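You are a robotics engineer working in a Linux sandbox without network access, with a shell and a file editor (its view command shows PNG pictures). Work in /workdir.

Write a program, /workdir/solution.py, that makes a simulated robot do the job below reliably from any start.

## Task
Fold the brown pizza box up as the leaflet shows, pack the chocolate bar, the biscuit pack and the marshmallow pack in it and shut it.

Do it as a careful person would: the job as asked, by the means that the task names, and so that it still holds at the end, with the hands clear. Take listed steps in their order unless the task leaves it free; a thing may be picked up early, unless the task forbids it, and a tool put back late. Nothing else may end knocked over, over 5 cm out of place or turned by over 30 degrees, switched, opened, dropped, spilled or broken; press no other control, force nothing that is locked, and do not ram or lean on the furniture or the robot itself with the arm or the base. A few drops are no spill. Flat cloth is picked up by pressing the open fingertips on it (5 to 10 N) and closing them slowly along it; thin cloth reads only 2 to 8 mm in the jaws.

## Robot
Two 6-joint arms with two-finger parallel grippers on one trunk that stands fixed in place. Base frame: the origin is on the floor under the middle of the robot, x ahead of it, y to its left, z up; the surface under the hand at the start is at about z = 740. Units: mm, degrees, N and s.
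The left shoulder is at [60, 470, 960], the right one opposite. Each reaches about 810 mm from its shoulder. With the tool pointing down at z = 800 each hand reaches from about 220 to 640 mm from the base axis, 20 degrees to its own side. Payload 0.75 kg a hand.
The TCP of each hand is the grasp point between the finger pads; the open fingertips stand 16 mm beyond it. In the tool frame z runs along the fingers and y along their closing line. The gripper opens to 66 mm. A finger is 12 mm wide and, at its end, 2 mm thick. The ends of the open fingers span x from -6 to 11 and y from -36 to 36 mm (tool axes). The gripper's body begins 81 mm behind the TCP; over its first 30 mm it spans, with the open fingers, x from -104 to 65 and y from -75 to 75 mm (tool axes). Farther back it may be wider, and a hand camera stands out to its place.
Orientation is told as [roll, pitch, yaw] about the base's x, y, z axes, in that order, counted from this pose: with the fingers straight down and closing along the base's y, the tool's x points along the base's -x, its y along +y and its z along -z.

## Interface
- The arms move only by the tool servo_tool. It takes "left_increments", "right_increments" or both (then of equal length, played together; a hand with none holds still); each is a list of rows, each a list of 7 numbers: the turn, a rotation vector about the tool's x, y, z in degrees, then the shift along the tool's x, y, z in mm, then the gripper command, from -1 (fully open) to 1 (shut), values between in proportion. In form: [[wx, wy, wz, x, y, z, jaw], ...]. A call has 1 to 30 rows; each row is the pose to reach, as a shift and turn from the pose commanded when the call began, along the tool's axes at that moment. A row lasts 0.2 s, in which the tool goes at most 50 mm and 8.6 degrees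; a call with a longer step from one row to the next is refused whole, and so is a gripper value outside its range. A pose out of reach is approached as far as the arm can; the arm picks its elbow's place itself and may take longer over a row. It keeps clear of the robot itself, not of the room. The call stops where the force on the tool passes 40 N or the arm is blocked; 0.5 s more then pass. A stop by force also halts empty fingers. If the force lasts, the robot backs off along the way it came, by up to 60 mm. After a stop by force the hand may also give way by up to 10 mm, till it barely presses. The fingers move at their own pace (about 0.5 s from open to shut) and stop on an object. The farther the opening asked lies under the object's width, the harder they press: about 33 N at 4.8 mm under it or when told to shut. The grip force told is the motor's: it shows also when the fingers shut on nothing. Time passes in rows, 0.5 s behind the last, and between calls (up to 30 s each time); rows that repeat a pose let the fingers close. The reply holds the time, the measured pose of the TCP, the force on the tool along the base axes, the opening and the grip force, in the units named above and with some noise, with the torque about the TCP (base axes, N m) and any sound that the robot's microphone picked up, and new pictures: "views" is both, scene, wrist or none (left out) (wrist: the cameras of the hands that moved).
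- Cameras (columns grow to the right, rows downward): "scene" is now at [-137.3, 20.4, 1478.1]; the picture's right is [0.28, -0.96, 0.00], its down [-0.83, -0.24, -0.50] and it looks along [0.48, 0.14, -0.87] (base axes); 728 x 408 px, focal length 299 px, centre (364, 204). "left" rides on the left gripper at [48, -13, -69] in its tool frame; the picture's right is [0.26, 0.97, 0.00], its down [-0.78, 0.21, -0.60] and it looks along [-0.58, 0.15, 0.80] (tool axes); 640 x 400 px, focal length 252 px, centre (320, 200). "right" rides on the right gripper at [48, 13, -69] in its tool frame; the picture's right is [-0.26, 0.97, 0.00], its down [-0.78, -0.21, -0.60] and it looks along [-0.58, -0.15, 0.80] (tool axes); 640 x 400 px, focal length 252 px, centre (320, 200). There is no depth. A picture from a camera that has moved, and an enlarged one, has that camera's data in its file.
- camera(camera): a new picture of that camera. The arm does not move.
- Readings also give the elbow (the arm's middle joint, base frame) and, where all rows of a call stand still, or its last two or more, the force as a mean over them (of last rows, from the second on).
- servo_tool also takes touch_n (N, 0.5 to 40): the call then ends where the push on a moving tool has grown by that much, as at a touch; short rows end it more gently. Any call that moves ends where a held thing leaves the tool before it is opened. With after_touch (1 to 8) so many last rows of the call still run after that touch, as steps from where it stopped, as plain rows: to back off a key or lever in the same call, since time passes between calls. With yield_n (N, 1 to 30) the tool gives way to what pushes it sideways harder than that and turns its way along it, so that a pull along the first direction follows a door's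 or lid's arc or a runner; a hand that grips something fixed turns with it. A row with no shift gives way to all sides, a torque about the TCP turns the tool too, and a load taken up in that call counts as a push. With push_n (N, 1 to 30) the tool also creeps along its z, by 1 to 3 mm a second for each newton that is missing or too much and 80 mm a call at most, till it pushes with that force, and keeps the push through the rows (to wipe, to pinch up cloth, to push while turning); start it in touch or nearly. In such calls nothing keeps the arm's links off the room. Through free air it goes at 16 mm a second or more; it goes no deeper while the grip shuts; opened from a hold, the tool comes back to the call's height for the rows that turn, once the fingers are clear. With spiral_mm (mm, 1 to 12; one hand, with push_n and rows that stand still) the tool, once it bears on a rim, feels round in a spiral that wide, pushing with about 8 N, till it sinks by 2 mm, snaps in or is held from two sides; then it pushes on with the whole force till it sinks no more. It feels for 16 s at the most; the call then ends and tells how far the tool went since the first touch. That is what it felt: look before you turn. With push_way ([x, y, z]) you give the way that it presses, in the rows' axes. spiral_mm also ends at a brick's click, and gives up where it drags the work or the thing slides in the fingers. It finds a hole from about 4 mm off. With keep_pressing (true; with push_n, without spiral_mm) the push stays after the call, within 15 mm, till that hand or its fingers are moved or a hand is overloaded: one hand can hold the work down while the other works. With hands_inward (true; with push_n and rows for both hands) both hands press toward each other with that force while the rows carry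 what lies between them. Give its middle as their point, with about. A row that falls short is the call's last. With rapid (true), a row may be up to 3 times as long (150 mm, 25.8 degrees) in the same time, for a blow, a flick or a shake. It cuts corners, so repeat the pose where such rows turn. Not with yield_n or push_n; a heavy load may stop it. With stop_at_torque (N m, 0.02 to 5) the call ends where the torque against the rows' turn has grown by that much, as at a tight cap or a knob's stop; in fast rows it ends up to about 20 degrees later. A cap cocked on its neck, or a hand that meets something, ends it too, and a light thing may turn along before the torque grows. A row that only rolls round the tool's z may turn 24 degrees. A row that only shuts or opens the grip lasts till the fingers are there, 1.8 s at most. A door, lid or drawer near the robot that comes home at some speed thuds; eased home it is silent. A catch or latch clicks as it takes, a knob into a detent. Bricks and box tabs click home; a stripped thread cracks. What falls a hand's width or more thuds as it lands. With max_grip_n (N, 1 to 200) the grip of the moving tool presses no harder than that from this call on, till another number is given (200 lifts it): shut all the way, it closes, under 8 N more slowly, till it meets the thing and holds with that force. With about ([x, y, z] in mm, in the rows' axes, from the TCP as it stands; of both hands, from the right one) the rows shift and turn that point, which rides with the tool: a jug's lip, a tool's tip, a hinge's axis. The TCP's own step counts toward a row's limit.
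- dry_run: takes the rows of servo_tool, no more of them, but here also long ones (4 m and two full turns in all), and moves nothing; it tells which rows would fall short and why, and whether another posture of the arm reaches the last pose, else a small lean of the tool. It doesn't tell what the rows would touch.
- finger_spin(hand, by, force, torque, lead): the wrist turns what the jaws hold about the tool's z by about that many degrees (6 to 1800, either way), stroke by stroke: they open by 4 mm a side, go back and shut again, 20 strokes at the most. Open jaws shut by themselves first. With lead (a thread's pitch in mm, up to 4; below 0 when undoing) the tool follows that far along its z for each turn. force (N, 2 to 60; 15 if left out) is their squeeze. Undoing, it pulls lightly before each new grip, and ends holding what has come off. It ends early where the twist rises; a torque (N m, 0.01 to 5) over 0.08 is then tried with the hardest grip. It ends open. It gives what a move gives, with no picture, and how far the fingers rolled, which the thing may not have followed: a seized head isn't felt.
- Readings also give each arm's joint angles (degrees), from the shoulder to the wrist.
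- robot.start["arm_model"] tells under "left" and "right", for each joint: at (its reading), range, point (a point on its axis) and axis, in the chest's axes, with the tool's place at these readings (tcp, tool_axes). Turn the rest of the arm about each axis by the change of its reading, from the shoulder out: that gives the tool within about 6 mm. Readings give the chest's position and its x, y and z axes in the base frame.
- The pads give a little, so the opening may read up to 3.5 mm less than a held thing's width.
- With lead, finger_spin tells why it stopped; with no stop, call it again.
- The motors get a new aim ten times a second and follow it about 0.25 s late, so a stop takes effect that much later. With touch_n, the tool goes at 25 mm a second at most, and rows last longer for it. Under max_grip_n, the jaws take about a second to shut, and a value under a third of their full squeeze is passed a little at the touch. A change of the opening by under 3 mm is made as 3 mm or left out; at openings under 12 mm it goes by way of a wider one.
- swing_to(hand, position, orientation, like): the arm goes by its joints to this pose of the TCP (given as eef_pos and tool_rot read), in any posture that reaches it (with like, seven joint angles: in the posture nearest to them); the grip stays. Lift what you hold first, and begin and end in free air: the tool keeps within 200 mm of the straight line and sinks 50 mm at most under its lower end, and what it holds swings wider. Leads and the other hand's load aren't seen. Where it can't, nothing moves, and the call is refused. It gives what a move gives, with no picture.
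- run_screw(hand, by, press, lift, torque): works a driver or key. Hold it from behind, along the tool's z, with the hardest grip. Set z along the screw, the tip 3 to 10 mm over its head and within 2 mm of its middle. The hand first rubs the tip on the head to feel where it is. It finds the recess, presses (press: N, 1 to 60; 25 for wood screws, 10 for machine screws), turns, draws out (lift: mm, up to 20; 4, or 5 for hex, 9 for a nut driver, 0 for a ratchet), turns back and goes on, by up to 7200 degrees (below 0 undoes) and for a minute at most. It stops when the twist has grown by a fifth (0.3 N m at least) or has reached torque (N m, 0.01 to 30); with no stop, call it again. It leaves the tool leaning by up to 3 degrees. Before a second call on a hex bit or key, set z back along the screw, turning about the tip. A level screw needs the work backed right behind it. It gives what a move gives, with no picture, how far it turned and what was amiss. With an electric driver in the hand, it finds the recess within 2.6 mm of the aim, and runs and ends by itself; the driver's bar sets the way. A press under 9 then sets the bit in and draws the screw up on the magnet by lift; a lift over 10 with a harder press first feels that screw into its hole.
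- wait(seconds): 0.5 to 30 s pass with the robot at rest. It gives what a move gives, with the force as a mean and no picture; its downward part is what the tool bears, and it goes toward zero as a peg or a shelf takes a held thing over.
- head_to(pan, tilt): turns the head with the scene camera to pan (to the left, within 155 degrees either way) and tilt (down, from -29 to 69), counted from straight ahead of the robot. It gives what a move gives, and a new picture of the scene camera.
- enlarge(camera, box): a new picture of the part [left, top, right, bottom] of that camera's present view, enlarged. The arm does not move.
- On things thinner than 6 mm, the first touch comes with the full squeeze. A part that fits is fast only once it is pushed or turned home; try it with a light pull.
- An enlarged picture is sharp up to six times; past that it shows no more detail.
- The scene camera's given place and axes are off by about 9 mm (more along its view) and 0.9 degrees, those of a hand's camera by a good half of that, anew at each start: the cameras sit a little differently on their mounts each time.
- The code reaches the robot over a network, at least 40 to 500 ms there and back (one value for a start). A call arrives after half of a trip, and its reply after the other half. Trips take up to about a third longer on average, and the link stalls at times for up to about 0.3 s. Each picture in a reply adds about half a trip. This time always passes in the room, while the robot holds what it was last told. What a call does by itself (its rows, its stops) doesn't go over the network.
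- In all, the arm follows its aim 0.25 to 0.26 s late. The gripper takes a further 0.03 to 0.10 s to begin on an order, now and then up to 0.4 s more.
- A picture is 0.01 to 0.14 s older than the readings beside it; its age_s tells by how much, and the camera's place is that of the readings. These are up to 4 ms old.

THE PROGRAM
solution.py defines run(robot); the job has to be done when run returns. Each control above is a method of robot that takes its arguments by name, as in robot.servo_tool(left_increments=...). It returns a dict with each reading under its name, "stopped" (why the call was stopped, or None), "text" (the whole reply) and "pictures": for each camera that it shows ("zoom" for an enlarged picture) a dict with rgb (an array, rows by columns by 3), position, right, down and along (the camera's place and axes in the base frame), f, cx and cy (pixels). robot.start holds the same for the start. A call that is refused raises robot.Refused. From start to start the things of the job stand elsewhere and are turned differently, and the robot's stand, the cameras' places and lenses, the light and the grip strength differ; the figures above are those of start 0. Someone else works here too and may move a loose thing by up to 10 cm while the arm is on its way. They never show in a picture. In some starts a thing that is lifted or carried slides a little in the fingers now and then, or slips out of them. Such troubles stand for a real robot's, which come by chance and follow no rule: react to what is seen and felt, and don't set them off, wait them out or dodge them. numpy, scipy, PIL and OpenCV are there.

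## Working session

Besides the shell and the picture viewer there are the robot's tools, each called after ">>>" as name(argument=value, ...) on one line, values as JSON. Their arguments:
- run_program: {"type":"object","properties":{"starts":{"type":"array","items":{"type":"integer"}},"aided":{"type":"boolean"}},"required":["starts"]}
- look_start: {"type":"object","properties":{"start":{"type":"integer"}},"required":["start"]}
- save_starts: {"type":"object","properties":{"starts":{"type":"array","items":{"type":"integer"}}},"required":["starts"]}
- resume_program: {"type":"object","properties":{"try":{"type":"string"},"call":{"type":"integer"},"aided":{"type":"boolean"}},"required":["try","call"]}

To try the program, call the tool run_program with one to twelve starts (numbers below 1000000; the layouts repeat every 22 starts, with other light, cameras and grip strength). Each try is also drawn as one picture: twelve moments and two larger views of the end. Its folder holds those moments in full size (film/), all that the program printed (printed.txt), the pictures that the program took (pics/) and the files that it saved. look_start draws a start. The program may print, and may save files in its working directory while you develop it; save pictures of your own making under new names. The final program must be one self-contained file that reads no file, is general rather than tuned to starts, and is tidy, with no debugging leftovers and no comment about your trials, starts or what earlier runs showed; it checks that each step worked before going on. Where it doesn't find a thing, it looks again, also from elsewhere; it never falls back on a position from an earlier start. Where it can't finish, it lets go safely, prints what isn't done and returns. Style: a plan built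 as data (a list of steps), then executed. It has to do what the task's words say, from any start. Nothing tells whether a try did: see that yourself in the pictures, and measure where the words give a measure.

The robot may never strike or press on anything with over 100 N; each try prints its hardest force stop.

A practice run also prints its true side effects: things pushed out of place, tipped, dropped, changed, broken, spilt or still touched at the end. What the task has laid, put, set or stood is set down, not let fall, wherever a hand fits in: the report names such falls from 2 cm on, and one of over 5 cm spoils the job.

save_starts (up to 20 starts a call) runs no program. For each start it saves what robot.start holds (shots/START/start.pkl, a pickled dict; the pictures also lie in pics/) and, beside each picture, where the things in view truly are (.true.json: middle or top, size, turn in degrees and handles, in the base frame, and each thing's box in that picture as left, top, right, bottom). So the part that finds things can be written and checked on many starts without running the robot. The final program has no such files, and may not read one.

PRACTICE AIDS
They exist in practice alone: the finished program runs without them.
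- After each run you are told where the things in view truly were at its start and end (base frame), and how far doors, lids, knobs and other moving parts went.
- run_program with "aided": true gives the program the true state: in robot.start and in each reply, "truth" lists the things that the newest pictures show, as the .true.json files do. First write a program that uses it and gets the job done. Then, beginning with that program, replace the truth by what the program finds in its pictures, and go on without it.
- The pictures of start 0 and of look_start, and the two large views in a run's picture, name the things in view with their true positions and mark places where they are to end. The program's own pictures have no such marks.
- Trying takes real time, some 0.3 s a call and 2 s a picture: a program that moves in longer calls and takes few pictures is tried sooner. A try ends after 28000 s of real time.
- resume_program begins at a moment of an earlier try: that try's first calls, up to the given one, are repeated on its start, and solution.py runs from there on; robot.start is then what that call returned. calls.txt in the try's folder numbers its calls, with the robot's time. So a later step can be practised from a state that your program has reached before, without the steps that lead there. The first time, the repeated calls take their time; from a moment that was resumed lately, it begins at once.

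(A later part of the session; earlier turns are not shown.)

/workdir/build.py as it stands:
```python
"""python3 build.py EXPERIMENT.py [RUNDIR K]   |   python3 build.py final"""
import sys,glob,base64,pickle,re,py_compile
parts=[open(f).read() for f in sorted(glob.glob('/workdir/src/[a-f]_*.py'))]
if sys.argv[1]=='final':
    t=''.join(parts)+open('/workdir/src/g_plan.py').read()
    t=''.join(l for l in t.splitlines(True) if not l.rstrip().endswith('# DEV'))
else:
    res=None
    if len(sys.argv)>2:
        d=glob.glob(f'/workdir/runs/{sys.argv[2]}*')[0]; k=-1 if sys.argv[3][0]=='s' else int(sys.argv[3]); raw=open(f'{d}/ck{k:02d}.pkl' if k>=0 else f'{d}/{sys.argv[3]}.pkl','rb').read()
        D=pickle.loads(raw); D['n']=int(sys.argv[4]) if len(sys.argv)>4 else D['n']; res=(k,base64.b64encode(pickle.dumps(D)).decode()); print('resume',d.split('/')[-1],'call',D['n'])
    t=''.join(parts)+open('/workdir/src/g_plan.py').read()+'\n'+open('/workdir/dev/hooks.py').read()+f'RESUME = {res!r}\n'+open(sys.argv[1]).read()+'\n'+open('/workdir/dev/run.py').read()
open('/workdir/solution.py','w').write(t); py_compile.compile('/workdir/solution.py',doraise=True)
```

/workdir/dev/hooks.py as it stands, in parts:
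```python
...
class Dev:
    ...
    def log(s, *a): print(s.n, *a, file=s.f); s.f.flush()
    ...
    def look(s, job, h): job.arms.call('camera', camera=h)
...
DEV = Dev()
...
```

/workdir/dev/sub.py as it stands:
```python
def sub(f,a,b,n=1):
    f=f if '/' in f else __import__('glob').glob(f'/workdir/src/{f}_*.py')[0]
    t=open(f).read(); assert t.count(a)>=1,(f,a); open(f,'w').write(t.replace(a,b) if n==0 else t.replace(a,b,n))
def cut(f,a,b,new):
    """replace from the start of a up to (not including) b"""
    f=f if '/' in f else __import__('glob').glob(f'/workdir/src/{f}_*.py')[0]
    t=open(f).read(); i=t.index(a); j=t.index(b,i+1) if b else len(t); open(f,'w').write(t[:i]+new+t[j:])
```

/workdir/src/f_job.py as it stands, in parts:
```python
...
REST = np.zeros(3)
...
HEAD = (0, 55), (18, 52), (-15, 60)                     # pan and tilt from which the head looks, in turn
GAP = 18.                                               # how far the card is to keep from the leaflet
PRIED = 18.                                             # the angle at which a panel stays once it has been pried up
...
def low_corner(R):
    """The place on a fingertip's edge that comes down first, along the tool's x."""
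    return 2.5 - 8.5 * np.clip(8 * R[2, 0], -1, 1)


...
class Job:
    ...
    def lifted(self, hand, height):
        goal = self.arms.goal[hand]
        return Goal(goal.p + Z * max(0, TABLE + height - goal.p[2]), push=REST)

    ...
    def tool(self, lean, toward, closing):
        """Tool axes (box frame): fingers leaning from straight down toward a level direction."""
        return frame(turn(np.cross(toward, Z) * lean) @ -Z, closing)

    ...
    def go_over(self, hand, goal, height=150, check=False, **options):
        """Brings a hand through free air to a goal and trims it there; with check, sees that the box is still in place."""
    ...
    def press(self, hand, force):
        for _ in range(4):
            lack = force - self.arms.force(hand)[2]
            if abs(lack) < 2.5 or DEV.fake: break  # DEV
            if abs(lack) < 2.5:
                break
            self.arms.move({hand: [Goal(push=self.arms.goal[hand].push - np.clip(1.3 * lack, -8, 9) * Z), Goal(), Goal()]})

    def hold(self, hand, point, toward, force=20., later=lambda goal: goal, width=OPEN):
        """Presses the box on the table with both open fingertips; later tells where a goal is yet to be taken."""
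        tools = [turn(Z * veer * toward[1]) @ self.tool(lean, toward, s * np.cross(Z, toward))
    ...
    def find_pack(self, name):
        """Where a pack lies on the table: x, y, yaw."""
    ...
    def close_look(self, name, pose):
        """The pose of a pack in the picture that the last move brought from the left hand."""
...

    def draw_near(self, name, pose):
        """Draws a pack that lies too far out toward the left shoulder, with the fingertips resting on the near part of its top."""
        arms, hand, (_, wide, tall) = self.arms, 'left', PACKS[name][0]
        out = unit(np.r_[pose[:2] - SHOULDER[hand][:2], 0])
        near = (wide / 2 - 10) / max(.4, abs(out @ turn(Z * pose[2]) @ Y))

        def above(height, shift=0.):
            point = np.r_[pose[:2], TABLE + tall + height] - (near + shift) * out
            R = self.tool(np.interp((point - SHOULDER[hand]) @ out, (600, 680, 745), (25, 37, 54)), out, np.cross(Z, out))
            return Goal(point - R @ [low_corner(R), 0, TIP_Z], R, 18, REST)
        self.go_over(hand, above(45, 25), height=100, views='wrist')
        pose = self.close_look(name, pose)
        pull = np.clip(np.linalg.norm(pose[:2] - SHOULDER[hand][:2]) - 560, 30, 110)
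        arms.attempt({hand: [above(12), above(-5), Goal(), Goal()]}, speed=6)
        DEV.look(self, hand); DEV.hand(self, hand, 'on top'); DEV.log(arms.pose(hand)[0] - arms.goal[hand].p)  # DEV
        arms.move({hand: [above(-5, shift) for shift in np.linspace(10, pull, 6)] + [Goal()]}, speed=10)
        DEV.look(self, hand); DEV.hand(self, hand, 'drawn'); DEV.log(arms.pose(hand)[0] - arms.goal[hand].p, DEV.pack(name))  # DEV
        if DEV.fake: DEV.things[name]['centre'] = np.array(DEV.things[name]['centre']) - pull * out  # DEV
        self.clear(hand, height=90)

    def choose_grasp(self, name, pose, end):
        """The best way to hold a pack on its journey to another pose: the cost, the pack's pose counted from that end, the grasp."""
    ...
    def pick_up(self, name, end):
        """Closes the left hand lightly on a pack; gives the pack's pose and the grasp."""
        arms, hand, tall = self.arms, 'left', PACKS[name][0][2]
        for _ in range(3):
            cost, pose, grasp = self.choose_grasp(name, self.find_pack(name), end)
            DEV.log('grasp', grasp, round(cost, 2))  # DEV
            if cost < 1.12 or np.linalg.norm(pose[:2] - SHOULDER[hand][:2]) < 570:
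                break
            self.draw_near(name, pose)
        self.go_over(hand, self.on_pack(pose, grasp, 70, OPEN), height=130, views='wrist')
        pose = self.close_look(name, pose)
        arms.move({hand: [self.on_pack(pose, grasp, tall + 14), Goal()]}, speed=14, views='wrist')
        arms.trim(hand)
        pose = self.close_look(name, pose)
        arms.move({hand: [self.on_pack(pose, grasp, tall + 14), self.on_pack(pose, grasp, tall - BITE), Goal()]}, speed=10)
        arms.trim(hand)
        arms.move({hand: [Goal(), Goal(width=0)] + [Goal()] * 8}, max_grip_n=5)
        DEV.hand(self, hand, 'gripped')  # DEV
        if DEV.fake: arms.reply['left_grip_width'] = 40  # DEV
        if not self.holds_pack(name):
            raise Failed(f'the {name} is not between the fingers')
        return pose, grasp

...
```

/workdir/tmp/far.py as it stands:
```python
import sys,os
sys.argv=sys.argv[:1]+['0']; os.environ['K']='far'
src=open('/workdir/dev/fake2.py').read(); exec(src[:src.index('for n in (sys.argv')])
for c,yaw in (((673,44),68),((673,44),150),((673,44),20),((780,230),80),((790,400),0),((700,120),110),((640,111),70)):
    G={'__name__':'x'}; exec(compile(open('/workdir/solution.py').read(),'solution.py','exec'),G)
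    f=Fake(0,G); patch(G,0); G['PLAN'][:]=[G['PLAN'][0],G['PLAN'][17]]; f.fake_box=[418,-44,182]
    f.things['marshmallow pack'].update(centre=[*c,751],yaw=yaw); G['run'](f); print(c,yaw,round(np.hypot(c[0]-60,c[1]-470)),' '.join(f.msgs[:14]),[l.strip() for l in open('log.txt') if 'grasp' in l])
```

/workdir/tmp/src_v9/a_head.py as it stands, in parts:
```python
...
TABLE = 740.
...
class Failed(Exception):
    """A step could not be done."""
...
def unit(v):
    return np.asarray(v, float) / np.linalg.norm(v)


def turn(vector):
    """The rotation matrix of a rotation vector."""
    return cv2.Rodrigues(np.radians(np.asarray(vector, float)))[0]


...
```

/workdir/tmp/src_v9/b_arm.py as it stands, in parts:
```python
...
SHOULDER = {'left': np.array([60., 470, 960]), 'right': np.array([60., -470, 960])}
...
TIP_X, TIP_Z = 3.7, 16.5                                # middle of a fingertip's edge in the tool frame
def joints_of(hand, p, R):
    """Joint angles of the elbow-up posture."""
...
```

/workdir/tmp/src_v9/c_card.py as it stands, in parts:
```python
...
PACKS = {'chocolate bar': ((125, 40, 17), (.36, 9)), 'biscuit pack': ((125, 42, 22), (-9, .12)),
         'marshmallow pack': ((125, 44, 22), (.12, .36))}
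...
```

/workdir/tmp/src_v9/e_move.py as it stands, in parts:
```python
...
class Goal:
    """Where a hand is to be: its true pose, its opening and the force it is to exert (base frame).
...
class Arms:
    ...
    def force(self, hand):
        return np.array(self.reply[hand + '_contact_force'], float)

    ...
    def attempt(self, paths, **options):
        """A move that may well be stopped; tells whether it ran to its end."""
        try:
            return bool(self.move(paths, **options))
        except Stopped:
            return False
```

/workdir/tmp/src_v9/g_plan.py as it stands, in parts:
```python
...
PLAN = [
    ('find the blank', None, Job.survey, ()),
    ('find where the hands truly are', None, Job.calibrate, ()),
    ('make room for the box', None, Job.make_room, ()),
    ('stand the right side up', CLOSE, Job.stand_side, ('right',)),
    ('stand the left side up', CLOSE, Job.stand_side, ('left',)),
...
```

>>> resume_program(try="093_start74", call=575, aided=true)

```text
start 74: the program ran to its end; ended at 1432 s after 75 calls; force stops 0; side effects: none; picture: runs/097_start74/film.png
truly, at the start (base frame, mm): brown pizza box middle [353.0, -161.0, 741.0], turned 155.0 degrees; chocolate bar middle [606.0, 248.0, 748.0], turned -171.0 degrees; brown pizza box inside top [352.0, -163.0, 743.0], turned 155.0 degrees; biscuit pack middle [466.0, 71.0, 751.0], turned -35.0 degrees; marshmallow pack middle [650.0, 111.0, 751.0], turned -110.0 degrees; brown pizza box right front ear middle [298.0, -1.0, 741.0], turned to -0.0 degrees (shut 90.0, open 0.0); brown pizza box inner wall middle [428.0, 2.0, 741.0], turned to -0.0 degrees (shut 90.0, open 0.0); brown pizza box wall top middle [416.0, -24.0, 741.0], turned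 to -0.0 degrees (shut 90.0, open 0.0); brown pizza box front wall middle [404.0, -50.0, 741.0], turned to -0.0 degrees (shut 90.0, open 0.0); brown pizza box right side middle [247.0, -112.0, 741.0], turned to 0.0 degrees (shut 90.0, open 0.0); brown pizza box back wall middle [302.0, -272.0, 741.0], turned to -0.0 degrees (shut 90.0, open 0.0); brown pizza box left side middle [460.0, -210.0, 741.0], turned to 0.0 degrees (shut 90.0, open 0.0); brown pizza box left back ear middle [408.0, -321.0, 741.0], turned to 0.0 degrees (shut 90.0, open 0.0); brown pizza box left front ear middle [511.0, -99.0, 741.0], turned to -0.0 degrees (shut 90.0, open 0.0); brown pizza box lid middle [253.0, -379.0, 741.0], turned to 0.0 degrees (shut 90.0, open 0.0); brown pizza box left lid wing middle [349.0, -427.0, 741.0], turned to 0.0 degrees (shut 90.0, open 0.0)
truly, at the end (base frame, mm): brown pizza box middle [431.0, -25.0, 741.0], turned 177.0 degrees; chocolate bar middle [476.0, -34.0, 751.0], turned 86.0 degrees; brown pizza box inside top [431.0, -26.0, 743.0], turned 177.0 degrees; biscuit pack middle [429.0, -26.0, 754.0], turned -94.0 degrees; marshmallow pack middle [672.0, 44.0, 751.0], turned -110.0 degrees; brown pizza box lid flap middle [414.0, -344.0, 850.0], turned to 51.0 degrees (shut 90.0, open 0.0); brown pizza box right lid wing middle [335.0, -244.0, 815.0], turned to 99.9 degrees (shut 90.0, open 0.0); brown pizza box lid middle [419.0, -253.0, 796.0], turned to -1.4 degrees (shut 90.0, open 0.0); brown pizza box left lid wing middle [502.0, -253.0, 815.0], turned to 100.4 degrees (shut 90.0, open 0.0); box leaflet middle [628.0, -396.0, 873.0], turned -133.0 degrees; brown pizza box right back ear middle [362.0, -118.0, 767.0], turned to 82.2 degrees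 (shut 90.0, open 0.0); brown pizza box wall top middle [436.0, 69.0, 793.0], turned to 88.6 degrees (shut 90.0, open 0.0); brown pizza box back wall middle [424.0, -145.0, 752.0], turned to 23.2 degrees (shut 90.0, open 0.0); brown pizza box front wall middle [436.0, 72.0, 767.0], turned to 89.4 degrees (shut 90.0, open 0.0); brown pizza box inner wall middle [436.0, 65.0, 768.0], turned to 90.6 degrees (shut 90.0, open 0.0); brown pizza box left back ear middle [489.0, -124.0, 767.0], turned to 85.1 degrees (shut 90.0, open 0.0)
truly, parts that move: brown pizza box right front ear turns from 90 (shut) to 0 (open) degrees: -0 at the start, -73.5 to 151.8 on the way, 89.6 at the end; brown pizza box inner wall turns from 90 (shut) to 0 (open) degrees: -0 at the start, -0 to 121.6 on the way, 90.6 at the end; brown pizza box wall top turns from 90 (shut) to 0 (open) degrees: -0 at the start, -0 to 90.1 on the way, 88.6 at the end; brown pizza box front wall turns from 90 (shut) to 0 (open) degrees: -0 at the start, -0.1 to 90.6 on the way, 89.4 at the end; brown pizza box right side turns from 90 (shut) to 0 (open) degrees: 0 at the start, 0 to 161 on the way, 89.1 at the end; brown pizza box back wall turns from 90 (shut) to 0 (open) degrees: -0 at the start, -2.3 to 90 on the way, 23.2 at the end; brown pizza box left side turns from 90 (shut) to 0 (open) degrees: 0 at the start, 0 to 162.5 on the way, 89.9 at the end; brown pizza box left back ear turns from 90 (shut) to 0 (open) degrees: 0 at the start, -78.8 to 154.7 on the way, 85.1 at the end
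pack the marshmallow pack: the marshmallow pack is no longer where it was
pack the marshmallow pack: the marshmallow pack is no longer where it was
pack the marshmallow pack: a move ended early: left hand out of reach, approached as far as the arm can: row 22 (row 22: joint 2 at its end (1 is at the shoulder); short by 10.0 mm and 0.0 degrees)
```

```bash
cd /workdir; ./L 097 0 999 170 | head -40
```

```text
0 TEXT ['4.64 times; it has an f, cx and cy of its own']
576 == 17 pack the marshmallow pack t 1223.5
577 pack marshmallow pack [672.6 38.2 67.7] 0.94 [673. 44. -109.]
577 grasp (30, -1) 3.54
578 near [669.5 38.1 250.5] 0.97 [673. 44. -109.]
580 on top l [-227 -81 22] [-236 -96 22] F [3 -3 2] w 17.7 g 0.1
580 [2.9 -0.5 4.7]
582 drawn l [-130 -140 14] [-140 -155 14] F [-6 5 -3] w 17.7 g 0.1
582 [0.4 0.5 -3. ] [673. 44. -109.]
584 pack marshmallow pack [672.6 38.2 67.7] 0.95 [673. 44. -109.]
584 grasp (30, -1) 3.54
585 near [669.8 37.6 250.1] 0.99 [673. 44. -109.]
587 on top l [-225 -80 22] [-234 -95 22] F [7 -5 4] w 17.7 g 0.1
587 [1. -0.7 4.5]
589 drawn l [-128 -138 11] [-137 -153 11] F [-7 5 -3] w 17.7 g 0.1
589 [-2.1 -0.3 -6.3] [673. 44. -109.]
591 pack marshmallow pack [672.6 38.2 67.7] 0.92 [673. 44. -109.]
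591 grasp (30, -1) 3.54
592 near [670.5 36.8 250.8] 1.0 [673. 44. -109.]
594 on top l [-225 -79 23] [-234 -94 23] F [6 -5 2] w 17.7 g 0.1
594 [0.2 -0.5 6.1]
596 drawn l [-128 -138 15] [-138 -153 15] F [-6 5 -4] w 17.7 g 0.0
596 [-2.5 -0. -2.1] [672. 44. -109.]
598 near [671.3 34.9 249.4] 0.53 [672. 44. -109.]
598 TROUBLE perform pack transfer pick_up close_look Failed: the marshmallow pack is no longer where it was
598 exc l [-152 -119 70] [-90 -141 70] F [0 0 2] w 66.0 g 0.1
598 exc r [104 393 291] [114 364 291] F [0 0 0] w 30.3 g 0.0
598 box [426.4 -29.9 176.6] 0.79 [431.0, -25.0, 741.0] 177.0 0 back 21~1/23 lid 0~1/-1 flap 53~0/51 rbe 83~2/82 rw 99~3/100 lbe 87~0/85 lw 101~0/100
601 inside marshmallow pack 0.03
602 pack marshmallow pack [672.6 38.2 67.7] 0.92 [672. 44. -109.]
602 grasp (30, -1) 3.54
603 near [669.8 37.6 250.8] 0.98 [672. 44. -109.]
605 on top l [-225 -77 22] [-235 -93 22] F [7 -5 4] w 18.0 g 0.1
605 [1.6 -3.4 4.8]
607 drawn l [-128 -137 11] [-137 -152 11] F [-7 6 -3] w 18.0 g 0.1
607 [-2.3 -1.8 -5.7] [672. 44. -110.]
609 pack marshmallow pack [671.4 37.6 71.2] 0.92 [672. 44. -110.]
609 grasp (40, -1) 3.41
610 near [669.7 37.2 250.5] 0.96 [672. 44. -110.]
612 on top l [-225 -79 22] [-234 -94 22] F [8 -5 3] w 18.0 g 0.1
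```

```bash
cd /workdir; ls runs/097_start74/pics | head -30 | tr '\n' ' '; cat dev/m.py; grep -h -A1 "on top\|drawn" runs/09[0-3]*/log.txt | grep -v '^--' | sed 's/  */ /g; s/\[ /[/g' | cut -c1-120 | head -50
```

```text
635_zoom.json 635_zoom.png 636_scene.json 636_scene.png 637_scene.json 637_scene.png 638_left.json 638_left.png 640_left.json 640_left.png 642_left.json 642_left.png 644_scene.json 644_scene.png 645_left.json 645_left.png 647_left.json 647_left.png 649_left.json 649_left.png 651_scene.json 651_scene.png 652_left.json 652_left.png 654_left.json 654_left.png 656_left.json 656_left.png 658_left.json 658_left.png """m.py RUN COLS SCALE glob.. (globs relative to the run folder; RUN = number or number_start)"""
import sys,glob
from PIL import Image, ImageDraw
d=glob.glob(f'/workdir/runs/{sys.argv[1]}*')[0]; cols=int(sys.argv[2]); sc=float(sys.argv[3]); fs=[]
for p in sys.argv[4:]: fs+=sorted(f for f in glob.glob(f'{d}/{p}*')+glob.glob(f'{d}/*/{p}*') if f[-4:] in('.png','.jpg'))
W,H=int(640*sc),int(400*sc); im=Image.new('RGB',(W*cols,H*((len(fs)+cols-1)//cols)))
for k,f in enumerate(fs):
    i=Image.open(f).convert('RGB')
    if f.endswith('png'): i=i.point(lambda v:int(255*(v/255)**.7))
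    s=min(W/i.width,H/i.height); i=i.resize((int(i.width*s),int(i.height*s)),Image.LANCZOS); ImageDraw.Draw(i).text((3,3),f.split('/')[-1][:-4],fill=(255,255,0)); im.paste(i,((k%cols)*W,(k//cols)*H))
im.save('/workdir/tmp/a.png')
566 on top l [-205 -130 21] [-223 -165 21] F [3 -2 1] w 39.6 g 0.1
566 [2.2 -2.2 3.9]
568 drawn l [-108 -183 20] [-126 -218 20] F [-5 2 0] w 39.6 g 0.0
568 [2.5 -1.4 2.8] [562. 166. -110.]
697 on top l [-210 -124 20] [-231 -160 20] F [8 -5 2] w 41.6 g 0.1
697 [3.5 0.9 3.3]
699 drawn l [-114 -179 19] [-135 -215 20] F [-4 3 -2] w 41.6 g 0.1
699 [2.7 0.5 2.5] [567. 164. -90.]
660 on top l [-208 -120 22] [-229 -156 22] F [6 -5 2] w 41.7 g 0.1
660 [2.1 -1.1 5.1]
662 drawn l [-114 -174 22] [-134 -210 22] F [-5 3 -1] w 41.7 g 0.0
662 [3.1 -1.6 5. ] [558. 167. -111.]
611 on top l [-197 -127 19] [-217 -161 19] F [4 -2 3] w 39.1 g 0.1
611 [1.6 -1. 2.3]
613 drawn l [-103 -181 19] [-122 -215 20] F [-6 3 0] w 38.9 g 0.1
613 [3.1 -1.4 2.5] [558. 168. -110.]
628 on top l [-200 -116 22] [-221 -152 22] F [8 -5 5] w 41.8 g 0.0
628 [3.3 0.6 4.9]
630 drawn l [-107 -168 22] [-127 -205 22] F [-6 4 0] w 41.8 g 0.1
630 [5.2 -1. 4.9] [547. 103. -83.]
583 on top l [-220 -114 22] [-241 -148 22] F [7 -4 3] w 40.8 g 0.1
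583 [2.2 -0.9 5.3]
585 drawn l [-129 -169 22] [-150 -204 22] F [-5 4 0] w 40.8 g 0.0
585 [4.4 -3.5 4.8] [559. 165. -111.]
513 on top l [-189 -269 19] [-204 -307 19] F [0 1 2] w 40.8 g 0.0
513 [0.2 -0.7 1.6]
515 drawn l [-151 -284 19] [-165 -322 19] F [-6 2 0] w 40.8 g 0.0
515 [1. -0.9 1.6] [583. 271. 52.]
548 on top l [-242 -296 20] [-253 -334 20] F [-1 0 2] w 38.9 g 0.1
548 [1. -2.3 3. ]
550 drawn l [-154 -322 19] [-165 -359 19] F [-7 2 0] w 38.9 g 0.1
550 [2. -2.1 2.3] [599. 294. 78.]
573 on top l [-238 -290 22] [-250 -327 22] F [3 -1 5] w 38.9 g 0.1
573 [1.4 -1.7 4.9]
575 drawn l [-166 -311 22] [-178 -348 22] F [-7 2 0] w 38.9 g 0.1
575 [2.7 -4.2 5. ] [600. 296. 84.]
583 on top l [-207 -130 22] [-226 -164 22] F [7 -4 3] w 38.9 g 0.2
583 [1.3 0.3 4.5]
585 drawn l [-112 -181 22] [-130 -215 22] F [-5 2 0] w 38.9 g 0.0
585 [2.3 -1.5 4.5] [559. 165. -111.]
601 on top l [-203 -132 22] [-222 -166 22] F [8 -5 3] w 38.9 g 0.1
601 [2.1 0.5 5.2]
603 drawn l [-107 -182 22] [-126 -216 22] F [-5 3 -2] w 38.9 g 0.0
603 [2.8 -0.9 4.8] [557. 166. -111.]
583 on top l [-201 -122 22] [-223 -156 22] F [3 -3 4] w 39.6 g 0.0
583 [-0.8 -2.6 4.7]
585 drawn l [-112 -180 21] [-133 -213 22] F [-6 5 1] w 39.6 g 0.1
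585 [2.5 -3.7 4.4] [560. 167. -110.]
```

```bash
cd /workdir; ls runs/097_start74/pics | grep png | tr '\n' ' '; python3 dev/m.py 097 3 .7 638_left 640_left 642_left 645_left 647_left 649_left
```

```text
635_zoom.png 636_scene.png 637_scene.png 638_left.png 640_left.png 642_left.png 644_scene.png 645_left.png 647_left.png 649_left.png 651_scene.png 652_left.png 654_left.png 656_left.png 658_left.png 661_zoom.png 662_scene.png 663_left.png 665_left.png 667_left.png 669_scene.png 670_left.png 672_left.png 674_left.png 676_scene.png 677_left.png 679_left.png 681_left.png 683_left.png 686_zoom.png 687_scene.png 688_left.png 690_left.png 692_left.png 694_scene.png 695_left.png 697_left.png 699_left.png 701_scene.png 702_left.png 704_left.png 706_left.png 708_left.png 
```

View /workdir/tmp/a.png

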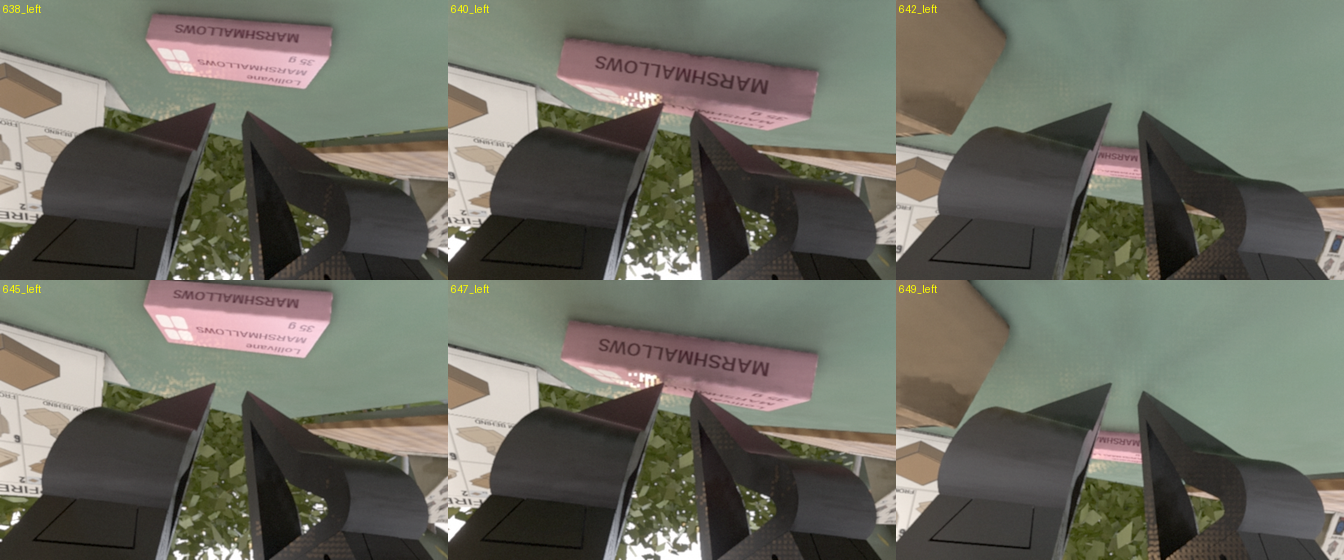

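```bash
cd /workdir; cat > tmp/e.py <<'E'
exec(open('dev/sub.py').read())
cut('f','    def draw_near(','        self.go_over(hand, above(45','''    def draw_near(self, name, pose):
        """Draws a pack that lies too far out toward the left shoulder, with the fingertips resting on its top."""
        arms, hand, tall = self.arms, 'left', PACKS[name][0][2]

        def above(height, shift=0.):
            middle, axis = np.r_[pose[:2] - SHOULDER[hand][:2], 0], turn(Z * pose[2]) @ X
            spot = middle - 30 * (unit(middle) @ axis) * axis
            out, reach = unit(spot), min(FARTHEST, np.linalg.norm(spot)) - shift
            R = self.tool(np.interp(reach, (600, 680, 745), (25, 37, 54)), out, np.cross(Z, out))
            point = SHOULDER[hand] * [1, 1, 0] + reach * out + (TABLE + tall + height) * Z
            return Goal(point - R @ [low_corner(R), 0, TIP_Z], R, 26, REST)
''')
sub('f','above(12), above(-5), Goal(), Goal()]','above(12), above(-7), Goal(), Goal()]')
sub('f','[above(-5, shift) for shift in np.linspace(10, pull, 6)]','[above(-6, shift) for shift in np.linspace(4, pull, 6)]')
sub('f',"        if DEV.fake: DEV.things[name]['centre'] = np.array(DEV.things[name]['centre']) - pull * out  # DEV","        if DEV.fake: DEV.things[name]['centre'] = np.array(DEV.things[name]['centre']) - pull * unit(np.r_[pose[:2] - SHOULDER[hand][:2], 0])  # DEV")
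sub('f',"GAP = 18.  ","FARTHEST = 743.                                         # how far from its shoulder a fingertip can touch a pack\nGAP = 18.  ")
sub('f','''        for _ in range(3):
            cost, pose, grasp = self.choose_grasp(name, self.find_pack(name), end)
            DEV.log('grasp', grasp, round(cost, 2))  # DEV
            if cost < 1.12 or np.linalg.norm(pose[:2] - SHOULDER[hand][:2]) < 570:
                break
            self.draw_near(name, pose)
''','''        for _ in range(4):
            cost, pose, grasp = self.choose_grasp(name, self.find_pack(name), end)
            DEV.log('grasp', grasp, round(cost, 2))  # DEV
            if cost < 1.12 or np.linalg.norm(pose[:2] - SHOULDER[hand][:2]) < 570:
                break
            self.draw_near(name, pose)
        else:
            raise Failed(f'the {name} lies out of reach')
''')
E
python3 tmp/e.py; python3 build.py dev/all.py; python3 tmp/far.py; python3 build.py dev/all.py 093_start74 16
```

```text
(673, 44) 68 746 5l:sh69 7l:sh68 ['3 grasp (30, -1) 3.5', '10 grasp (30, -1) 1.84', '17 grasp (20, 1) 0.72']
(673, 44) 150 746  ['3 grasp (40, 1) 1.79', '10 grasp (30, 1) 0.75']
(673, 44) 20 746 5l:sh67 ['3 grasp (45, -1) 2.67', '10 grasp (35, 1) 1.19', '17 grasp (25, 1) 0.67']
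(780, 230) 80 759 5l:sh69 7l:sh68 ['3 grasp (0, 1) 3.77', '10 grasp (0, 1) 2.1', '17 grasp (20, 1) 0.78']
(790, 400) 0 733  ['3 grasp (45, 1) 1.5', '10 grasp (25, 1) 0.72']
(700, 120) 110 729  ['3 grasp (45, -1) 1.96', '10 grasp (35, -1) 0.82']
(640, 111) 70 682  ['3 grasp (25, -1) 2.55', '10 grasp (25, -1) 0.89']
resume 093_start74 call 575
```

>>> resume_program(try="093_start74", call=575, aided=true)

```text
start 74: the program ran to its end; ended at 1464 s after 90 calls; force stops 0; side effects: none; picture: runs/098_start74/film.png
truly, at the start (base frame, mm): brown pizza box middle [353.0, -161.0, 741.0], turned 155.0 degrees; chocolate bar middle [606.0, 248.0, 748.0], turned -171.0 degrees; brown pizza box inside top [352.0, -163.0, 743.0], turned 155.0 degrees; biscuit pack middle [466.0, 71.0, 751.0], turned -35.0 degrees; marshmallow pack middle [650.0, 111.0, 751.0], turned -110.0 degrees; brown pizza box right front ear middle [298.0, -1.0, 741.0], turned to -0.0 degrees (shut 90.0, open 0.0); brown pizza box inner wall middle [428.0, 2.0, 741.0], turned to -0.0 degrees (shut 90.0, open 0.0); brown pizza box wall top middle [416.0, -24.0, 741.0], turned to -0.0 degrees (shut 90.0, open 0.0); brown pizza box front wall middle [404.0, -50.0, 741.0], turned to -0.0 degrees (shut 90.0, open 0.0); brown pizza box right side middle [247.0, -112.0, 741.0], turned to 0.0 degrees (shut 90.0, open 0.0); brown pizza box back wall middle [302.0, -272.0, 741.0], turned to -0.0 degrees (shut 90.0, open 0.0); brown pizza box left side middle [460.0, -210.0, 741.0], turned to 0.0 degrees (shut 90.0, open 0.0); brown pizza box left back ear middle [408.0, -321.0, 741.0], turned to 0.0 degrees (shut 90.0, open 0.0); brown pizza box left front ear middle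 [511.0, -99.0, 741.0], turned to -0.0 degrees (shut 90.0, open 0.0); brown pizza box lid middle [253.0, -379.0, 741.0], turned to 0.0 degrees (shut 90.0, open 0.0); brown pizza box left lid wing middle [349.0, -427.0, 741.0], turned to 0.0 degrees (shut 90.0, open 0.0)
truly, at the end (base frame, mm): brown pizza box middle [431.0, -25.0, 741.0], turned 177.0 degrees; chocolate bar middle [476.0, -34.0, 751.0], turned 86.0 degrees; brown pizza box inside top [431.0, -26.0, 743.0], turned 177.0 degrees; biscuit pack middle [429.0, -26.0, 754.0], turned -94.0 degrees; marshmallow pack middle [674.0, 43.0, 751.0], turned -109.0 degrees; brown pizza box lid flap middle [414.0, -344.0, 850.0], turned to 51.0 degrees (shut 90.0, open 0.0); brown pizza box right lid wing middle [335.0, -244.0, 815.0], turned to 99.9 degrees (shut 90.0, open 0.0); brown pizza box lid middle [419.0, -253.0, 796.0], turned to -1.4 degrees (shut 90.0, open 0.0); brown pizza box left lid wing middle [502.0, -253.0, 815.0], turned to 100.4 degrees (shut 90.0, open 0.0); box leaflet middle [628.0, -396.0, 873.0], turned -133.0 degrees; brown pizza box right back ear middle [362.0, -118.0, 767.0], turned to 82.2 degrees (shut 90.0, open 0.0); brown pizza box wall top middle [436.0, 69.0, 793.0], turned to 88.6 degrees (shut 90.0, open 0.0); brown pizza box back wall middle [424.0, -145.0, 752.0], turned to 23.2 degrees (shut 90.0, open 0.0); brown pizza box front wall middle [436.0, 72.0, 767.0], turned to 89.4 degrees (shut 90.0, open 0.0); brown pizza box inner wall middle [436.0, 65.0, 768.0], turned to 90.6 degrees (shut 90.0, open 0.0); brown pizza box left back ear middle [489.0, -124.0, 767.0], turned to 85.1 degrees (shut 90.0, open 0.0)
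truly, parts that move: brown pizza box right front ear turns from 90 (shut) to 0 (open) degrees: -0 at the start, -0 to -0 on the way, -0 at the end; brown pizza box inner wall turns from 90 (shut) to 0 (open) degrees: -0 at the start, -0 to 90.6 on the way, 90.6 at the end; brown pizza box wall top turns from 90 (shut) to 0 (open) degrees: -0 at the start, -0 to 88.6 on the way, 88.6 at the end; brown pizza box front wall turns from 90 (shut) to 0 (open) degrees: -0 at the start, -0 to 89.4 on the way, 89.4 at the end; brown pizza box right side turns from 90 (shut) to 0 (open) degrees: 0 at the start, 0 to 89.1 on the way, 89.1 at the end; brown pizza box back wall turns from 90 (shut) to 0 (open) degrees: -0 at the start, -0 to 23.2 on the way, 23.2 at the end; brown pizza box left side turns from 90 (shut) to 0 (open) degrees: 0 at the start, 0 to 89.9 on the way, 89.9 at the end; brown pizza box left back ear turns from 90 (shut) to 0 (open) degrees: 0 at the start, 0 to 85.1 on the way, 85.1 at the end
pack the marshmallow pack: the marshmallow pack lies out of reach
pack the marshmallow pack: the marshmallow pack lies out of reach
pack the marshmallow pack: the marshmallow pack lies out of reach
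```

```bash
cd /workdir; ./L 098 0 999 150 | head -28
```

```text
0 TEXT ['4.64 times; it has an f, cx and cy of its own']
576 == 17 pack the marshmallow pack t 1223.5
577 pack marshmallow pack [672.6 38.2 67.7] 0.94 [673. 44. -109.]
577 grasp (30, -1) 3.54
578 near [669.9 37.9 250.8] 1.0 [673. 44. -109.]
580 on top l [-234 -79 21] [-247 -100 21] F [5 -5 5] w 25.5 g 0.1
580 [0.9 -1.6 6.3]
582 drawn l [-136 -137 11] [-149 -159 11] F [-6 5 -4] w 25.5 g 0.1
582 [-2.5 -0.4 -5.4] [673. 44. -109.]
584 pack marshmallow pack [673. 39.1 69.1] 0.93 [673. 44. -109.]
584 grasp (35, -1) 3.5
585 near [670.1 38.5 250.5] 0.98 [673. 44. -109.]
587 on top l [-234 -80 21] [-248 -101 21] F [8 -5 4] w 25.5 g 0.1
587 [1.3 -1.1 6.3]
589 drawn l [-137 -139 10] [-150 -161 10] F [-7 4 -4] w 25.5 g 0.1
589 [-1.9 1.3 -5.7] [673. 44. -109.]
591 pack marshmallow pack [672.6 38.2 67.7] 0.92 [673. 44. -109.]
591 grasp (30, -1) 3.54
592 near [670.2 37.4 250.5] 0.97 [673. 44. -109.]
594 on top l [-235 -78 22] [-249 -100 22] F [8 -5 4] w 25.5 g 0.1
594 [2.3 -2.3 6.6]
596 drawn l [-137 -137 12] [-151 -159 12] F [-7 4 -4] w 25.5 g 0.0
596 [-1.1 0. -4.5] [673. 44. -109.]
598 pack marshmallow pack [672.6 38.2 67.7] 0.91 [673. 44. -109.]
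598 grasp (30, -1) 3.54
599 near [671.2 37. 251.2] 1.0 [673. 44. -109.]
601 on top l [-231 -77 22] [-245 -99 22] F [7 -4 4] w 25.5 g 0.0
601 [-1.8 -2.9 6.6]
```

```bash
cd /workdir; cat > dev/x99.py <<'E'
def probe(job):
    arms, hand, name = job.arms, 'left', 'marshmallow pack'
    pose, tall = job.find_pack(name), 22
    def above(height, shift=0., lean=54):
        spot = np.r_[pose[:2] - SHOULDER[hand][:2], 0]
        out, reach = unit(spot), min(FARTHEST, np.linalg.norm(spot)) - shift
        R = job.tool(lean, out, np.cross(Z, out))
        return Goal(SHOULDER[hand] * [1, 1, 0] + reach * out + (TABLE + tall + height) * Z - R @ [low_corner(R), 0, TIP_Z], R, 26, REST)
    def tell(tag):
        DEV.look(job, hand); p, R = arms.pose(hand); t = p + R @ [11, 0, TIP_Z]
        DEV.log(tag, 'r %.1f z %.1f' % (np.linalg.norm((t - SHOULDER[hand])[:2]), t[2] - TABLE), np.int32(arms.force(hand)), joints_of(hand, p, R), DEV.things[name]['centre'], DEV.things[name].get('tilt'))
    job.go_over(hand, above(45, 25), height=100, views='wrist')
    pose = job.close_look(name, pose)
    for h in (12, 4, -2, -7, -11):
        arms.attempt({hand: [above(h), Goal(), Goal()]}, speed=6); tell(f'h{h}')
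    for s in (3, 6, 10, 15, 20, 28):
        arms.attempt({hand: [above(-7, s, 54 - .26 * s), Goal()]}, speed=6); tell(f's{s}')
PLAN[17:] = [('probe', None, probe, ())]
E
python3 build.py dev/x99.py 093_start74 16
```

```text
resume 093_start74 call 575
```

>>> resume_program(try="093_start74", call=575, aided=true)

```text
start 74: the program ran to its end; ended at 1245 s after 25 calls; force stops 0; side effects: treat marshmallows is still touched; picture: runs/099_start74/film.png
truly, at the start (base frame, mm): brown pizza box middle [353.0, -161.0, 741.0], turned 155.0 degrees; chocolate bar middle [606.0, 248.0, 748.0], turned -171.0 degrees; brown pizza box inside top [352.0, -163.0, 743.0], turned 155.0 degrees; biscuit pack middle [466.0, 71.0, 751.0], turned -35.0 degrees; marshmallow pack middle [650.0, 111.0, 751.0], turned -110.0 degrees; brown pizza box right front ear middle [298.0, -1.0, 741.0], turned to -0.0 degrees (shut 90.0, open 0.0); brown pizza box inner wall middle [428.0, 2.0, 741.0], turned to -0.0 degrees (shut 90.0, open 0.0); brown pizza box wall top middle [416.0, -24.0, 741.0], turned to -0.0 degrees (shut 90.0, open 0.0); brown pizza box front wall middle [404.0, -50.0, 741.0], turned to -0.0 degrees (shut 90.0, open 0.0); brown pizza box right side middle [247.0, -112.0, 741.0], turned to 0.0 degrees (shut 90.0, open 0.0); brown pizza box back wall middle [302.0, -272.0, 741.0], turned to -0.0 degrees (shut 90.0, open 0.0); brown pizza box left side middle [460.0, -210.0, 741.0], turned to 0.0 degrees (shut 90.0, open 0.0); brown pizza box left back ear middle [408.0, -321.0, 741.0], turned to 0.0 degrees (shut 90.0, open 0.0); brown pizza box left front ear middle [511.0, -99.0, 741.0], turned to -0.0 degrees (shut 90.0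, open 0.0); brown pizza box lid middle [253.0, -379.0, 741.0], turned to 0.0 degrees (shut 90.0, open 0.0); brown pizza box left lid wing middle [349.0, -427.0, 741.0], turned to 0.0 degrees (shut 90.0, open 0.0)
truly, at the end (base frame, mm): brown pizza box middle [431.0, -25.0, 741.0], turned 177.0 degrees; chocolate bar middle [476.0, -34.0, 751.0], turned 86.0 degrees; brown pizza box inside top [431.0, -26.0, 743.0], turned 177.0 degrees; biscuit pack middle [429.0, -26.0, 754.0], turned -94.0 degrees; marshmallow pack middle [673.0, 44.0, 751.0], turned -109.0 degrees; brown pizza box left side middle [522.0, -30.0, 767.0], turned to 89.9 degrees (shut 90.0, open 0.0); brown pizza box front wall middle [436.0, 72.0, 767.0], turned to 89.4 degrees (shut 90.0, open 0.0); brown pizza box inner wall middle [436.0, 65.0, 768.0], turned to 90.6 degrees (shut 90.0, open 0.0); brown pizza box wall top middle [436.0, 69.0, 793.0], turned to 88.6 degrees (shut 90.0, open 0.0); brown pizza box lid flap middle [414.0, -344.0, 850.0], turned to 51.0 degrees (shut 90.0, open 0.0); brown pizza box left back ear middle [489.0, -124.0, 767.0], turned to 85.1 degrees (shut 90.0, open 0.0); brown pizza box right lid wing middle [335.0, -244.0, 815.0], turned to 99.9 degrees (shut 90.0, open 0.0); brown pizza box back wall middle [424.0, -145.0, 752.0], turned to 23.2 degrees (shut 90.0, open 0.0); brown pizza box lid middle [419.0, -253.0, 796.0], turned to -1.4 degrees (shut 90.0, open 0.0); brown pizza box right side middle [339.0, -20.0, 767.0], turned to 89.1 degrees (shut 90.0, open 0.0); brown pizza box right back ear middle [362.0, -118.0, 767.0], turned to 82.2 degrees (shut 90.0, open 0.0)
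truly, parts that move: brown pizza box right front ear turns from 90 (shut) to 0 (open) degrees: -0 at the start, -0 to -0 on the way, -0 at the end; brown pizza box inner wall turns from 90 (shut) to 0 (open) degrees: -0 at the start, -0 to 90.6 on the way, 90.6 at the end; brown pizza box wall top turns from 90 (shut) to 0 (open) degrees: -0 at the start, -0 to 88.6 on the way, 88.6 at the end; brown pizza box front wall turns from 90 (shut) to 0 (open) degrees: -0 at the start, -0 to 89.4 on the way, 89.4 at the end; brown pizza box right side turns from 90 (shut) to 0 (open) degrees: 0 at the start, 0 to 89.1 on the way, 89.1 at the end; brown pizza box back wall turns from 90 (shut) to 0 (open) degrees: -0 at the start, -0 to 23.2 on the way, 23.2 at the end; brown pizza box left side turns from 90 (shut) to 0 (open) degrees: 0 at the start, 0 to 89.9 on the way, 89.9 at the end; brown pizza box left back ear turns from 90 (shut) to 0 (open) degrees: 0 at the start, 0 to 85.1 on the way, 85.1 at the end
```

```bash
cd /workdir; ./L 099 0 999 190 | head -28; ls runs/099*/pics | grep left.png | tr '\n' ' '
```

```text
0 TEXT ['4.64 times; it has an f, cx and cy of its own']
576 == 17 probe t 1223.5
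577 pack marshmallow pack [672.6 38.2 67.7] 0.94 [673. 44. -109.]
578 near [671. 38.2 71.2] 0.99 [673. 44. -109.]
580 h12 r 743.2 z 36.1 [-8 7 2] [-35.3 -13. 36. 0.3 12.9 -0.4] [673.0, 44.0, 751.0] 0
582 h4 r 742.7 z 27.9 [-8 5 2] [-35.3 -12. 35.5 -0.1 12.7 0.2] [673.0, 44.0, 751.0] 0
584 h-2 r 744.1 z 23.0 [-5 4 3] [-35.3 -11. 34.4 0.3 12.6 -0.3] [673.0, 44.0, 751.0] 0
586 h-7 r 745.6 z 21.6 [-2 3 4] [-35.3 -10.5 33.9 0.6 12.1 -0.7] [673.0, 44.0, 751.0] 0
588 h-11 r 747.3 z 21.4 [-6 5 5] [-35.3 -10. 33.2 0.5 12. -0.5] [673.0, 44.0, 751.0] 0
590 s3 r 742.4 z 21.5 [8 -6 -1] [-35.3 -11.3 35.3 -0.2 12. 0.3] [673.0, 44.0, 751.0] 0
592 s6 r 740.7 z 21.5 [7 -5 0] [-35.3 -11.5 35.3 -1.3 13. 1.5] [673.0, 44.0, 751.0] 0
594 s10 r 737.8 z 21.5 [8 -7 -1] [-35.3 -12.1 36.2 -1.6 13.4 1.8] [673.0, 44.0, 751.0] 0
596 s15 r 732.6 z 21.7 [8 -6 0] [-35.3 -13.2 37.5 0.2 14.5 -0.3] [673.0, 44.0, 751.0] 0
598 s20 r 726.7 z 21.6 [8 -7 0] [-35.3 -14.3 39. -0.3 15.7 0.3] [673.0, 44.0, 751.0] 0
600 s28 r 718.4 z 21.1 [6 -5 0] [-35.3 -15.6 40.7 -0.1 17.3 0.4] [673.0, 44.0, 751.0] 0
600 ck17 box [426.4 -29.9 176.6] 0.79 [431.0, -25.0, 741.0] 177.0 0 back 21~1/23 lid 0~1/-1 flap 53~0/51 rbe 83~2/82 rw 99~3/100 lbe 87~0/85 lw 101~0/100
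600 END t 1244.8
639_left.png 641_left.png 643_left.png 645_left.png 647_left.png 649_left.png 651_left.png 653_left.png 655_left.png 657_left.png 659_left.png 661_left.png 
```

```bash
cd /workdir; cat > dev/x99.py <<'E'
def probe(job):
    arms, hand, name = job.arms, 'left', 'marshmallow pack'
    pose, tall = job.find_pack(name), 22
    def above(height, reach, lean, roll=0., width=26):
        out = unit(np.r_[pose[:2] - SHOULDER[hand][:2], 0])
        R = job.tool(lean, out, np.cross(Z, out)) @ turn(Z * roll)
        tip = min(([x, y, TIP_Z] for x in (-6, 11) for y in (-width / 2 - 1, width / 2 + 1)), key=lambda t: round((R @ t)[2], 1))
        if not roll: tip[1] = 0
        return Goal(SHOULDER[hand] * [1, 1, 0] + reach * out + (TABLE + tall + height) * Z - R @ tip, R, width, REST)
    def tell(tag):
        DEV.look(job, hand); p, R = arms.pose(hand); w = arms.width(hand)
        t = min((p + R @ [x, y, TIP_Z] for x in (-6, 11) for y in (-w / 2 - 1, w / 2 + 1)), key=lambda t: t[2])
        DEV.log(tag, 'r %.1f z %.1f' % (np.linalg.norm((t - SHOULDER[hand])[:2]), t[2] - TABLE), np.int32(arms.force(hand)), np.int32(joints_of(hand, p, R)), DEV.things[name]['centre'], DEV.things[name].get('tilt'))
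    job.go_over(hand, above(45, 715, 48), height=100, views='wrist')
    pose = job.close_look(name, pose)
    for reach, lean, roll, width in ((740, 54, 0, 0), (740, 54, 25, 0), (740, 54, -25, 0), (740, 52, 60, 0), (738, 50, 90, 0), (738, 50, 160, 26), (732, 46, 0, 26), (728, 43, 0, 26)):
        arms.attempt({hand: [Goal(above(50, reach - 15, lean, roll, width).p, above(50, reach - 15, lean, roll, width).R, width, REST, free=True), Goal()]})
        arms.attempt({hand: [above(12, reach, lean, roll, width), above(-7, reach, lean, roll, width), Goal(), Goal()]}, speed=8); tell(f'{lean} {roll} {width} on')
        arms.attempt({hand: [above(-7, reach - 8, lean - 1, roll, width), Goal()]}, speed=3); tell('     pulled')
        arms.attempt({hand: [job.lifted(hand, 80)]})
PLAN[17:] = [('probe', None, probe, ())]
E
python3 build.py dev/x99.py 093_start74 16
```

```text
resume 093_start74 call 575
```

>>> resume_program(try="093_start74", call=575, aided=true)

```text
start 74: the program ran to its end; ended at 1293 s after 51 calls; force stops 0; side effects: none; picture: runs/100_start74/film.png
truly, at the start (base frame, mm): brown pizza box middle [353.0, -161.0, 741.0], turned 155.0 degrees; chocolate bar middle [606.0, 248.0, 748.0], turned -171.0 degrees; brown pizza box inside top [352.0, -163.0, 743.0], turned 155.0 degrees; biscuit pack middle [466.0, 71.0, 751.0], turned -35.0 degrees; marshmallow pack middle [650.0, 111.0, 751.0], turned -110.0 degrees; brown pizza box right front ear middle [298.0, -1.0, 741.0], turned to -0.0 degrees (shut 90.0, open 0.0); brown pizza box inner wall middle [428.0, 2.0, 741.0], turned to -0.0 degrees (shut 90.0, open 0.0); brown pizza box wall top middle [416.0, -24.0, 741.0], turned to -0.0 degrees (shut 90.0, open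 0.0); brown pizza box front wall middle [404.0, -50.0, 741.0], turned to -0.0 degrees (shut 90.0, open 0.0); brown pizza box right side middle [247.0, -112.0, 741.0], turned to 0.0 degrees (shut 90.0, open 0.0); brown pizza box back wall middle [302.0, -272.0, 741.0], turned to -0.0 degrees (shut 90.0, open 0.0); brown pizza box left side middle [460.0, -210.0, 741.0], turned to 0.0 degrees (shut 90.0, open 0.0); brown pizza box left back ear middle [408.0, -321.0, 741.0], turned to 0.0 degrees (shut 90.0, open 0.0); brown pizza box left front ear middle [511.0, -99.0, 741.0], turned to -0.0 degrees (shut 90.0, open 0.0); brown pizza box lid middle [253.0, -379.0, 741.0], turned to 0.0 degrees (shut 90.0, open 0.0); brown pizza box left lid wing middle [349.0, -427.0, 741.0], turned to 0.0 degrees (shut 90.0, open 0.0)
truly, at the end (base frame, mm): brown pizza box middle [431.0, -25.0, 741.0], turned 177.0 degrees; chocolate bar middle [476.0, -34.0, 751.0], turned 86.0 degrees; brown pizza box inside top [431.0, -26.0, 743.0], turned 177.0 degrees; biscuit pack middle [429.0, -26.0, 754.0], turned -94.0 degrees; marshmallow pack middle [668.0, 48.0, 751.0], turned -108.0 degrees; brown pizza box left side middle [522.0, -30.0, 767.0], turned to 89.9 degrees (shut 90.0, open 0.0); brown pizza box wall top middle [436.0, 69.0, 793.0], turned to 88.6 degrees (shut 90.0, open 0.0); brown pizza box front wall middle [436.0, 72.0, 767.0], turned to 89.4 degrees (shut 90.0, open 0.0); brown pizza box inner wall middle [436.0, 65.0, 768.0], turned to 90.6 degrees (shut 90.0, open 0.0); brown pizza box lid flap middle [414.0, -344.0, 850.0], turned to 51.0 degrees (shut 90.0, open 0.0); brown pizza box left back ear middle [489.0, -124.0, 767.0], turned to 85.1 degrees (shut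 90.0, open 0.0); brown pizza box right lid wing middle [335.0, -244.0, 815.0], turned to 99.9 degrees (shut 90.0, open 0.0); brown pizza box back wall middle [424.0, -145.0, 752.0], turned to 23.2 degrees (shut 90.0, open 0.0); brown pizza box lid middle [419.0, -253.0, 796.0], turned to -1.4 degrees (shut 90.0, open 0.0); brown pizza box right side middle [339.0, -20.0, 767.0], turned to 89.1 degrees (shut 90.0, open 0.0); brown pizza box left lid wing middle [502.0, -253.0, 815.0], turned to 100.4 degrees (shut 90.0, open 0.0)
truly, parts that move: brown pizza box right front ear turns from 90 (shut) to 0 (open) degrees: -0 at the start, -0 to -0 on the way, -0 at the end; brown pizza box inner wall turns from 90 (shut) to 0 (open) degrees: -0 at the start, -0 to 90.6 on the way, 90.6 at the end; brown pizza box wall top turns from 90 (shut) to 0 (open) degrees: -0 at the start, -0 to 88.6 on the way, 88.6 at the end; brown pizza box front wall turns from 90 (shut) to 0 (open) degrees: -0 at the start, -0 to 89.4 on the way, 89.4 at the end; brown pizza box right side turns from 90 (shut) to 0 (open) degrees: 0 at the start, 0 to 89.1 on the way, 89.1 at the end; brown pizza box back wall turns from 90 (shut) to 0 (open) degrees: -0 at the start, -0 to 23.2 on the way, 23.2 at the end; brown pizza box left side turns from 90 (shut) to 0 (open) degrees: 0 at the start, 0 to 89.9 on the way, 89.9 at the end; brown pizza box left back ear turns from 90 (shut) to 0 (open) degrees: 0 at the start, 0 to 85.1 on the way, 85.1 at the end
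```

```bash
cd /workdir; ./L 100 0 999 170 | head -40
```

```text
0 TEXT ['4.64 times; it has an f, cx and cy of its own']
576 == 17 probe t 1223.5
577 pack marshmallow pack [672.6 38.2 67.7] 0.94 [673. 44. -109.]
578 near [669.9 37.9 70.2] 1.0 [673. 44. -109.]
581 54 0 0 on r 743.5 z 21.7 [-6 4 5] [-35 -11 35 0 10 -1] [673.0, 44.0, 751.0] 0
583 pulled r 736.1 z 21.5 [8 -7 0] [-35 -13 39 1 9 -1] [673.0, 44.0, 751.0] 0
587 54 25 0 on r 741.3 z 21.7 [-4 3 3] [-35 -11 36 2 10 22] [673.0, 44.0, 751.0] 0
589 pulled r 735.2 z 21.6 [8 -7 0] [-35 -13 39 1 9 23] [673.0, 44.0, 751.0] 0
593 54 -25 0 on r 743.8 z 21.8 [-7 5 5] [-34 -11 35 -2 11 -22] [673.0, 44.0, 751.0] 0
595 pulled r 736.2 z 21.4 [8 -6 -1] [-34 -13 39 -1 10 -23] [673.0, 44.0, 751.0] 0
599 52 60 0 on r 743.6 z 22.1 [-3 3 4] [-36 -10 34 3 13 55] [673.0, 44.0, 751.0] 0
601 pulled r 735.8 z 22.0 [8 -7 0] [-36 -12 38 3 12 55] [673.0, 44.0, 751.0] 0
605 50 90 0 on r 741.0 z 22.9 [-4 2 3] [-34 -11 35 -1 15 91] [673.0, 44.0, 751.0] 0
607 pulled r 734.3 z 23.0 [8 -8 0] [-34 -13 38 -1 14 91] [673.0, 44.0, 751.0] 0
611 50 160 26 on r 741.4 z 20.9 [-8 6 5] [-36 -10 30 2 18 156] [673.0, 44.0, 751.0] 0
613 pulled r 734.4 z 20.8 [9 -8 0] [-36 -12 34 3 17 155] [673.0, 44.0, 751.0] 0
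617 46 0 26 on r 735.4 z 21.5 [-7 6 5] [-35 -9 28 0 25 0] [674.0, 43.0, 751.0] 0
619 pulled r 726.5 z 21.4 [9 -5 0] [-35 -12 33 0 23 0] [674.0, 43.0, 751.0] 1
623 43 0 26 on r 730.7 z 21.8 [-2 1 3] [-35 -9 26 0 29 -1] [676.0, 43.0, 751.0] 0
625 pulled r 723.8 z 21.5 [10 -7 1] [-35 -11 30 0 28 -1] [670.0, 47.0, 751.0] 1
626 ck17 box [426.4 -29.9 176.6] 0.79 [431.0, -25.0, 741.0] 177.0 0 back 21~1/23 lid 0~1/-1 flap 53~0/51 rbe 83~2/82 rw 99~3/100 lbe 87~0/85 lw 101~0/100
626 END t 1293.0
```

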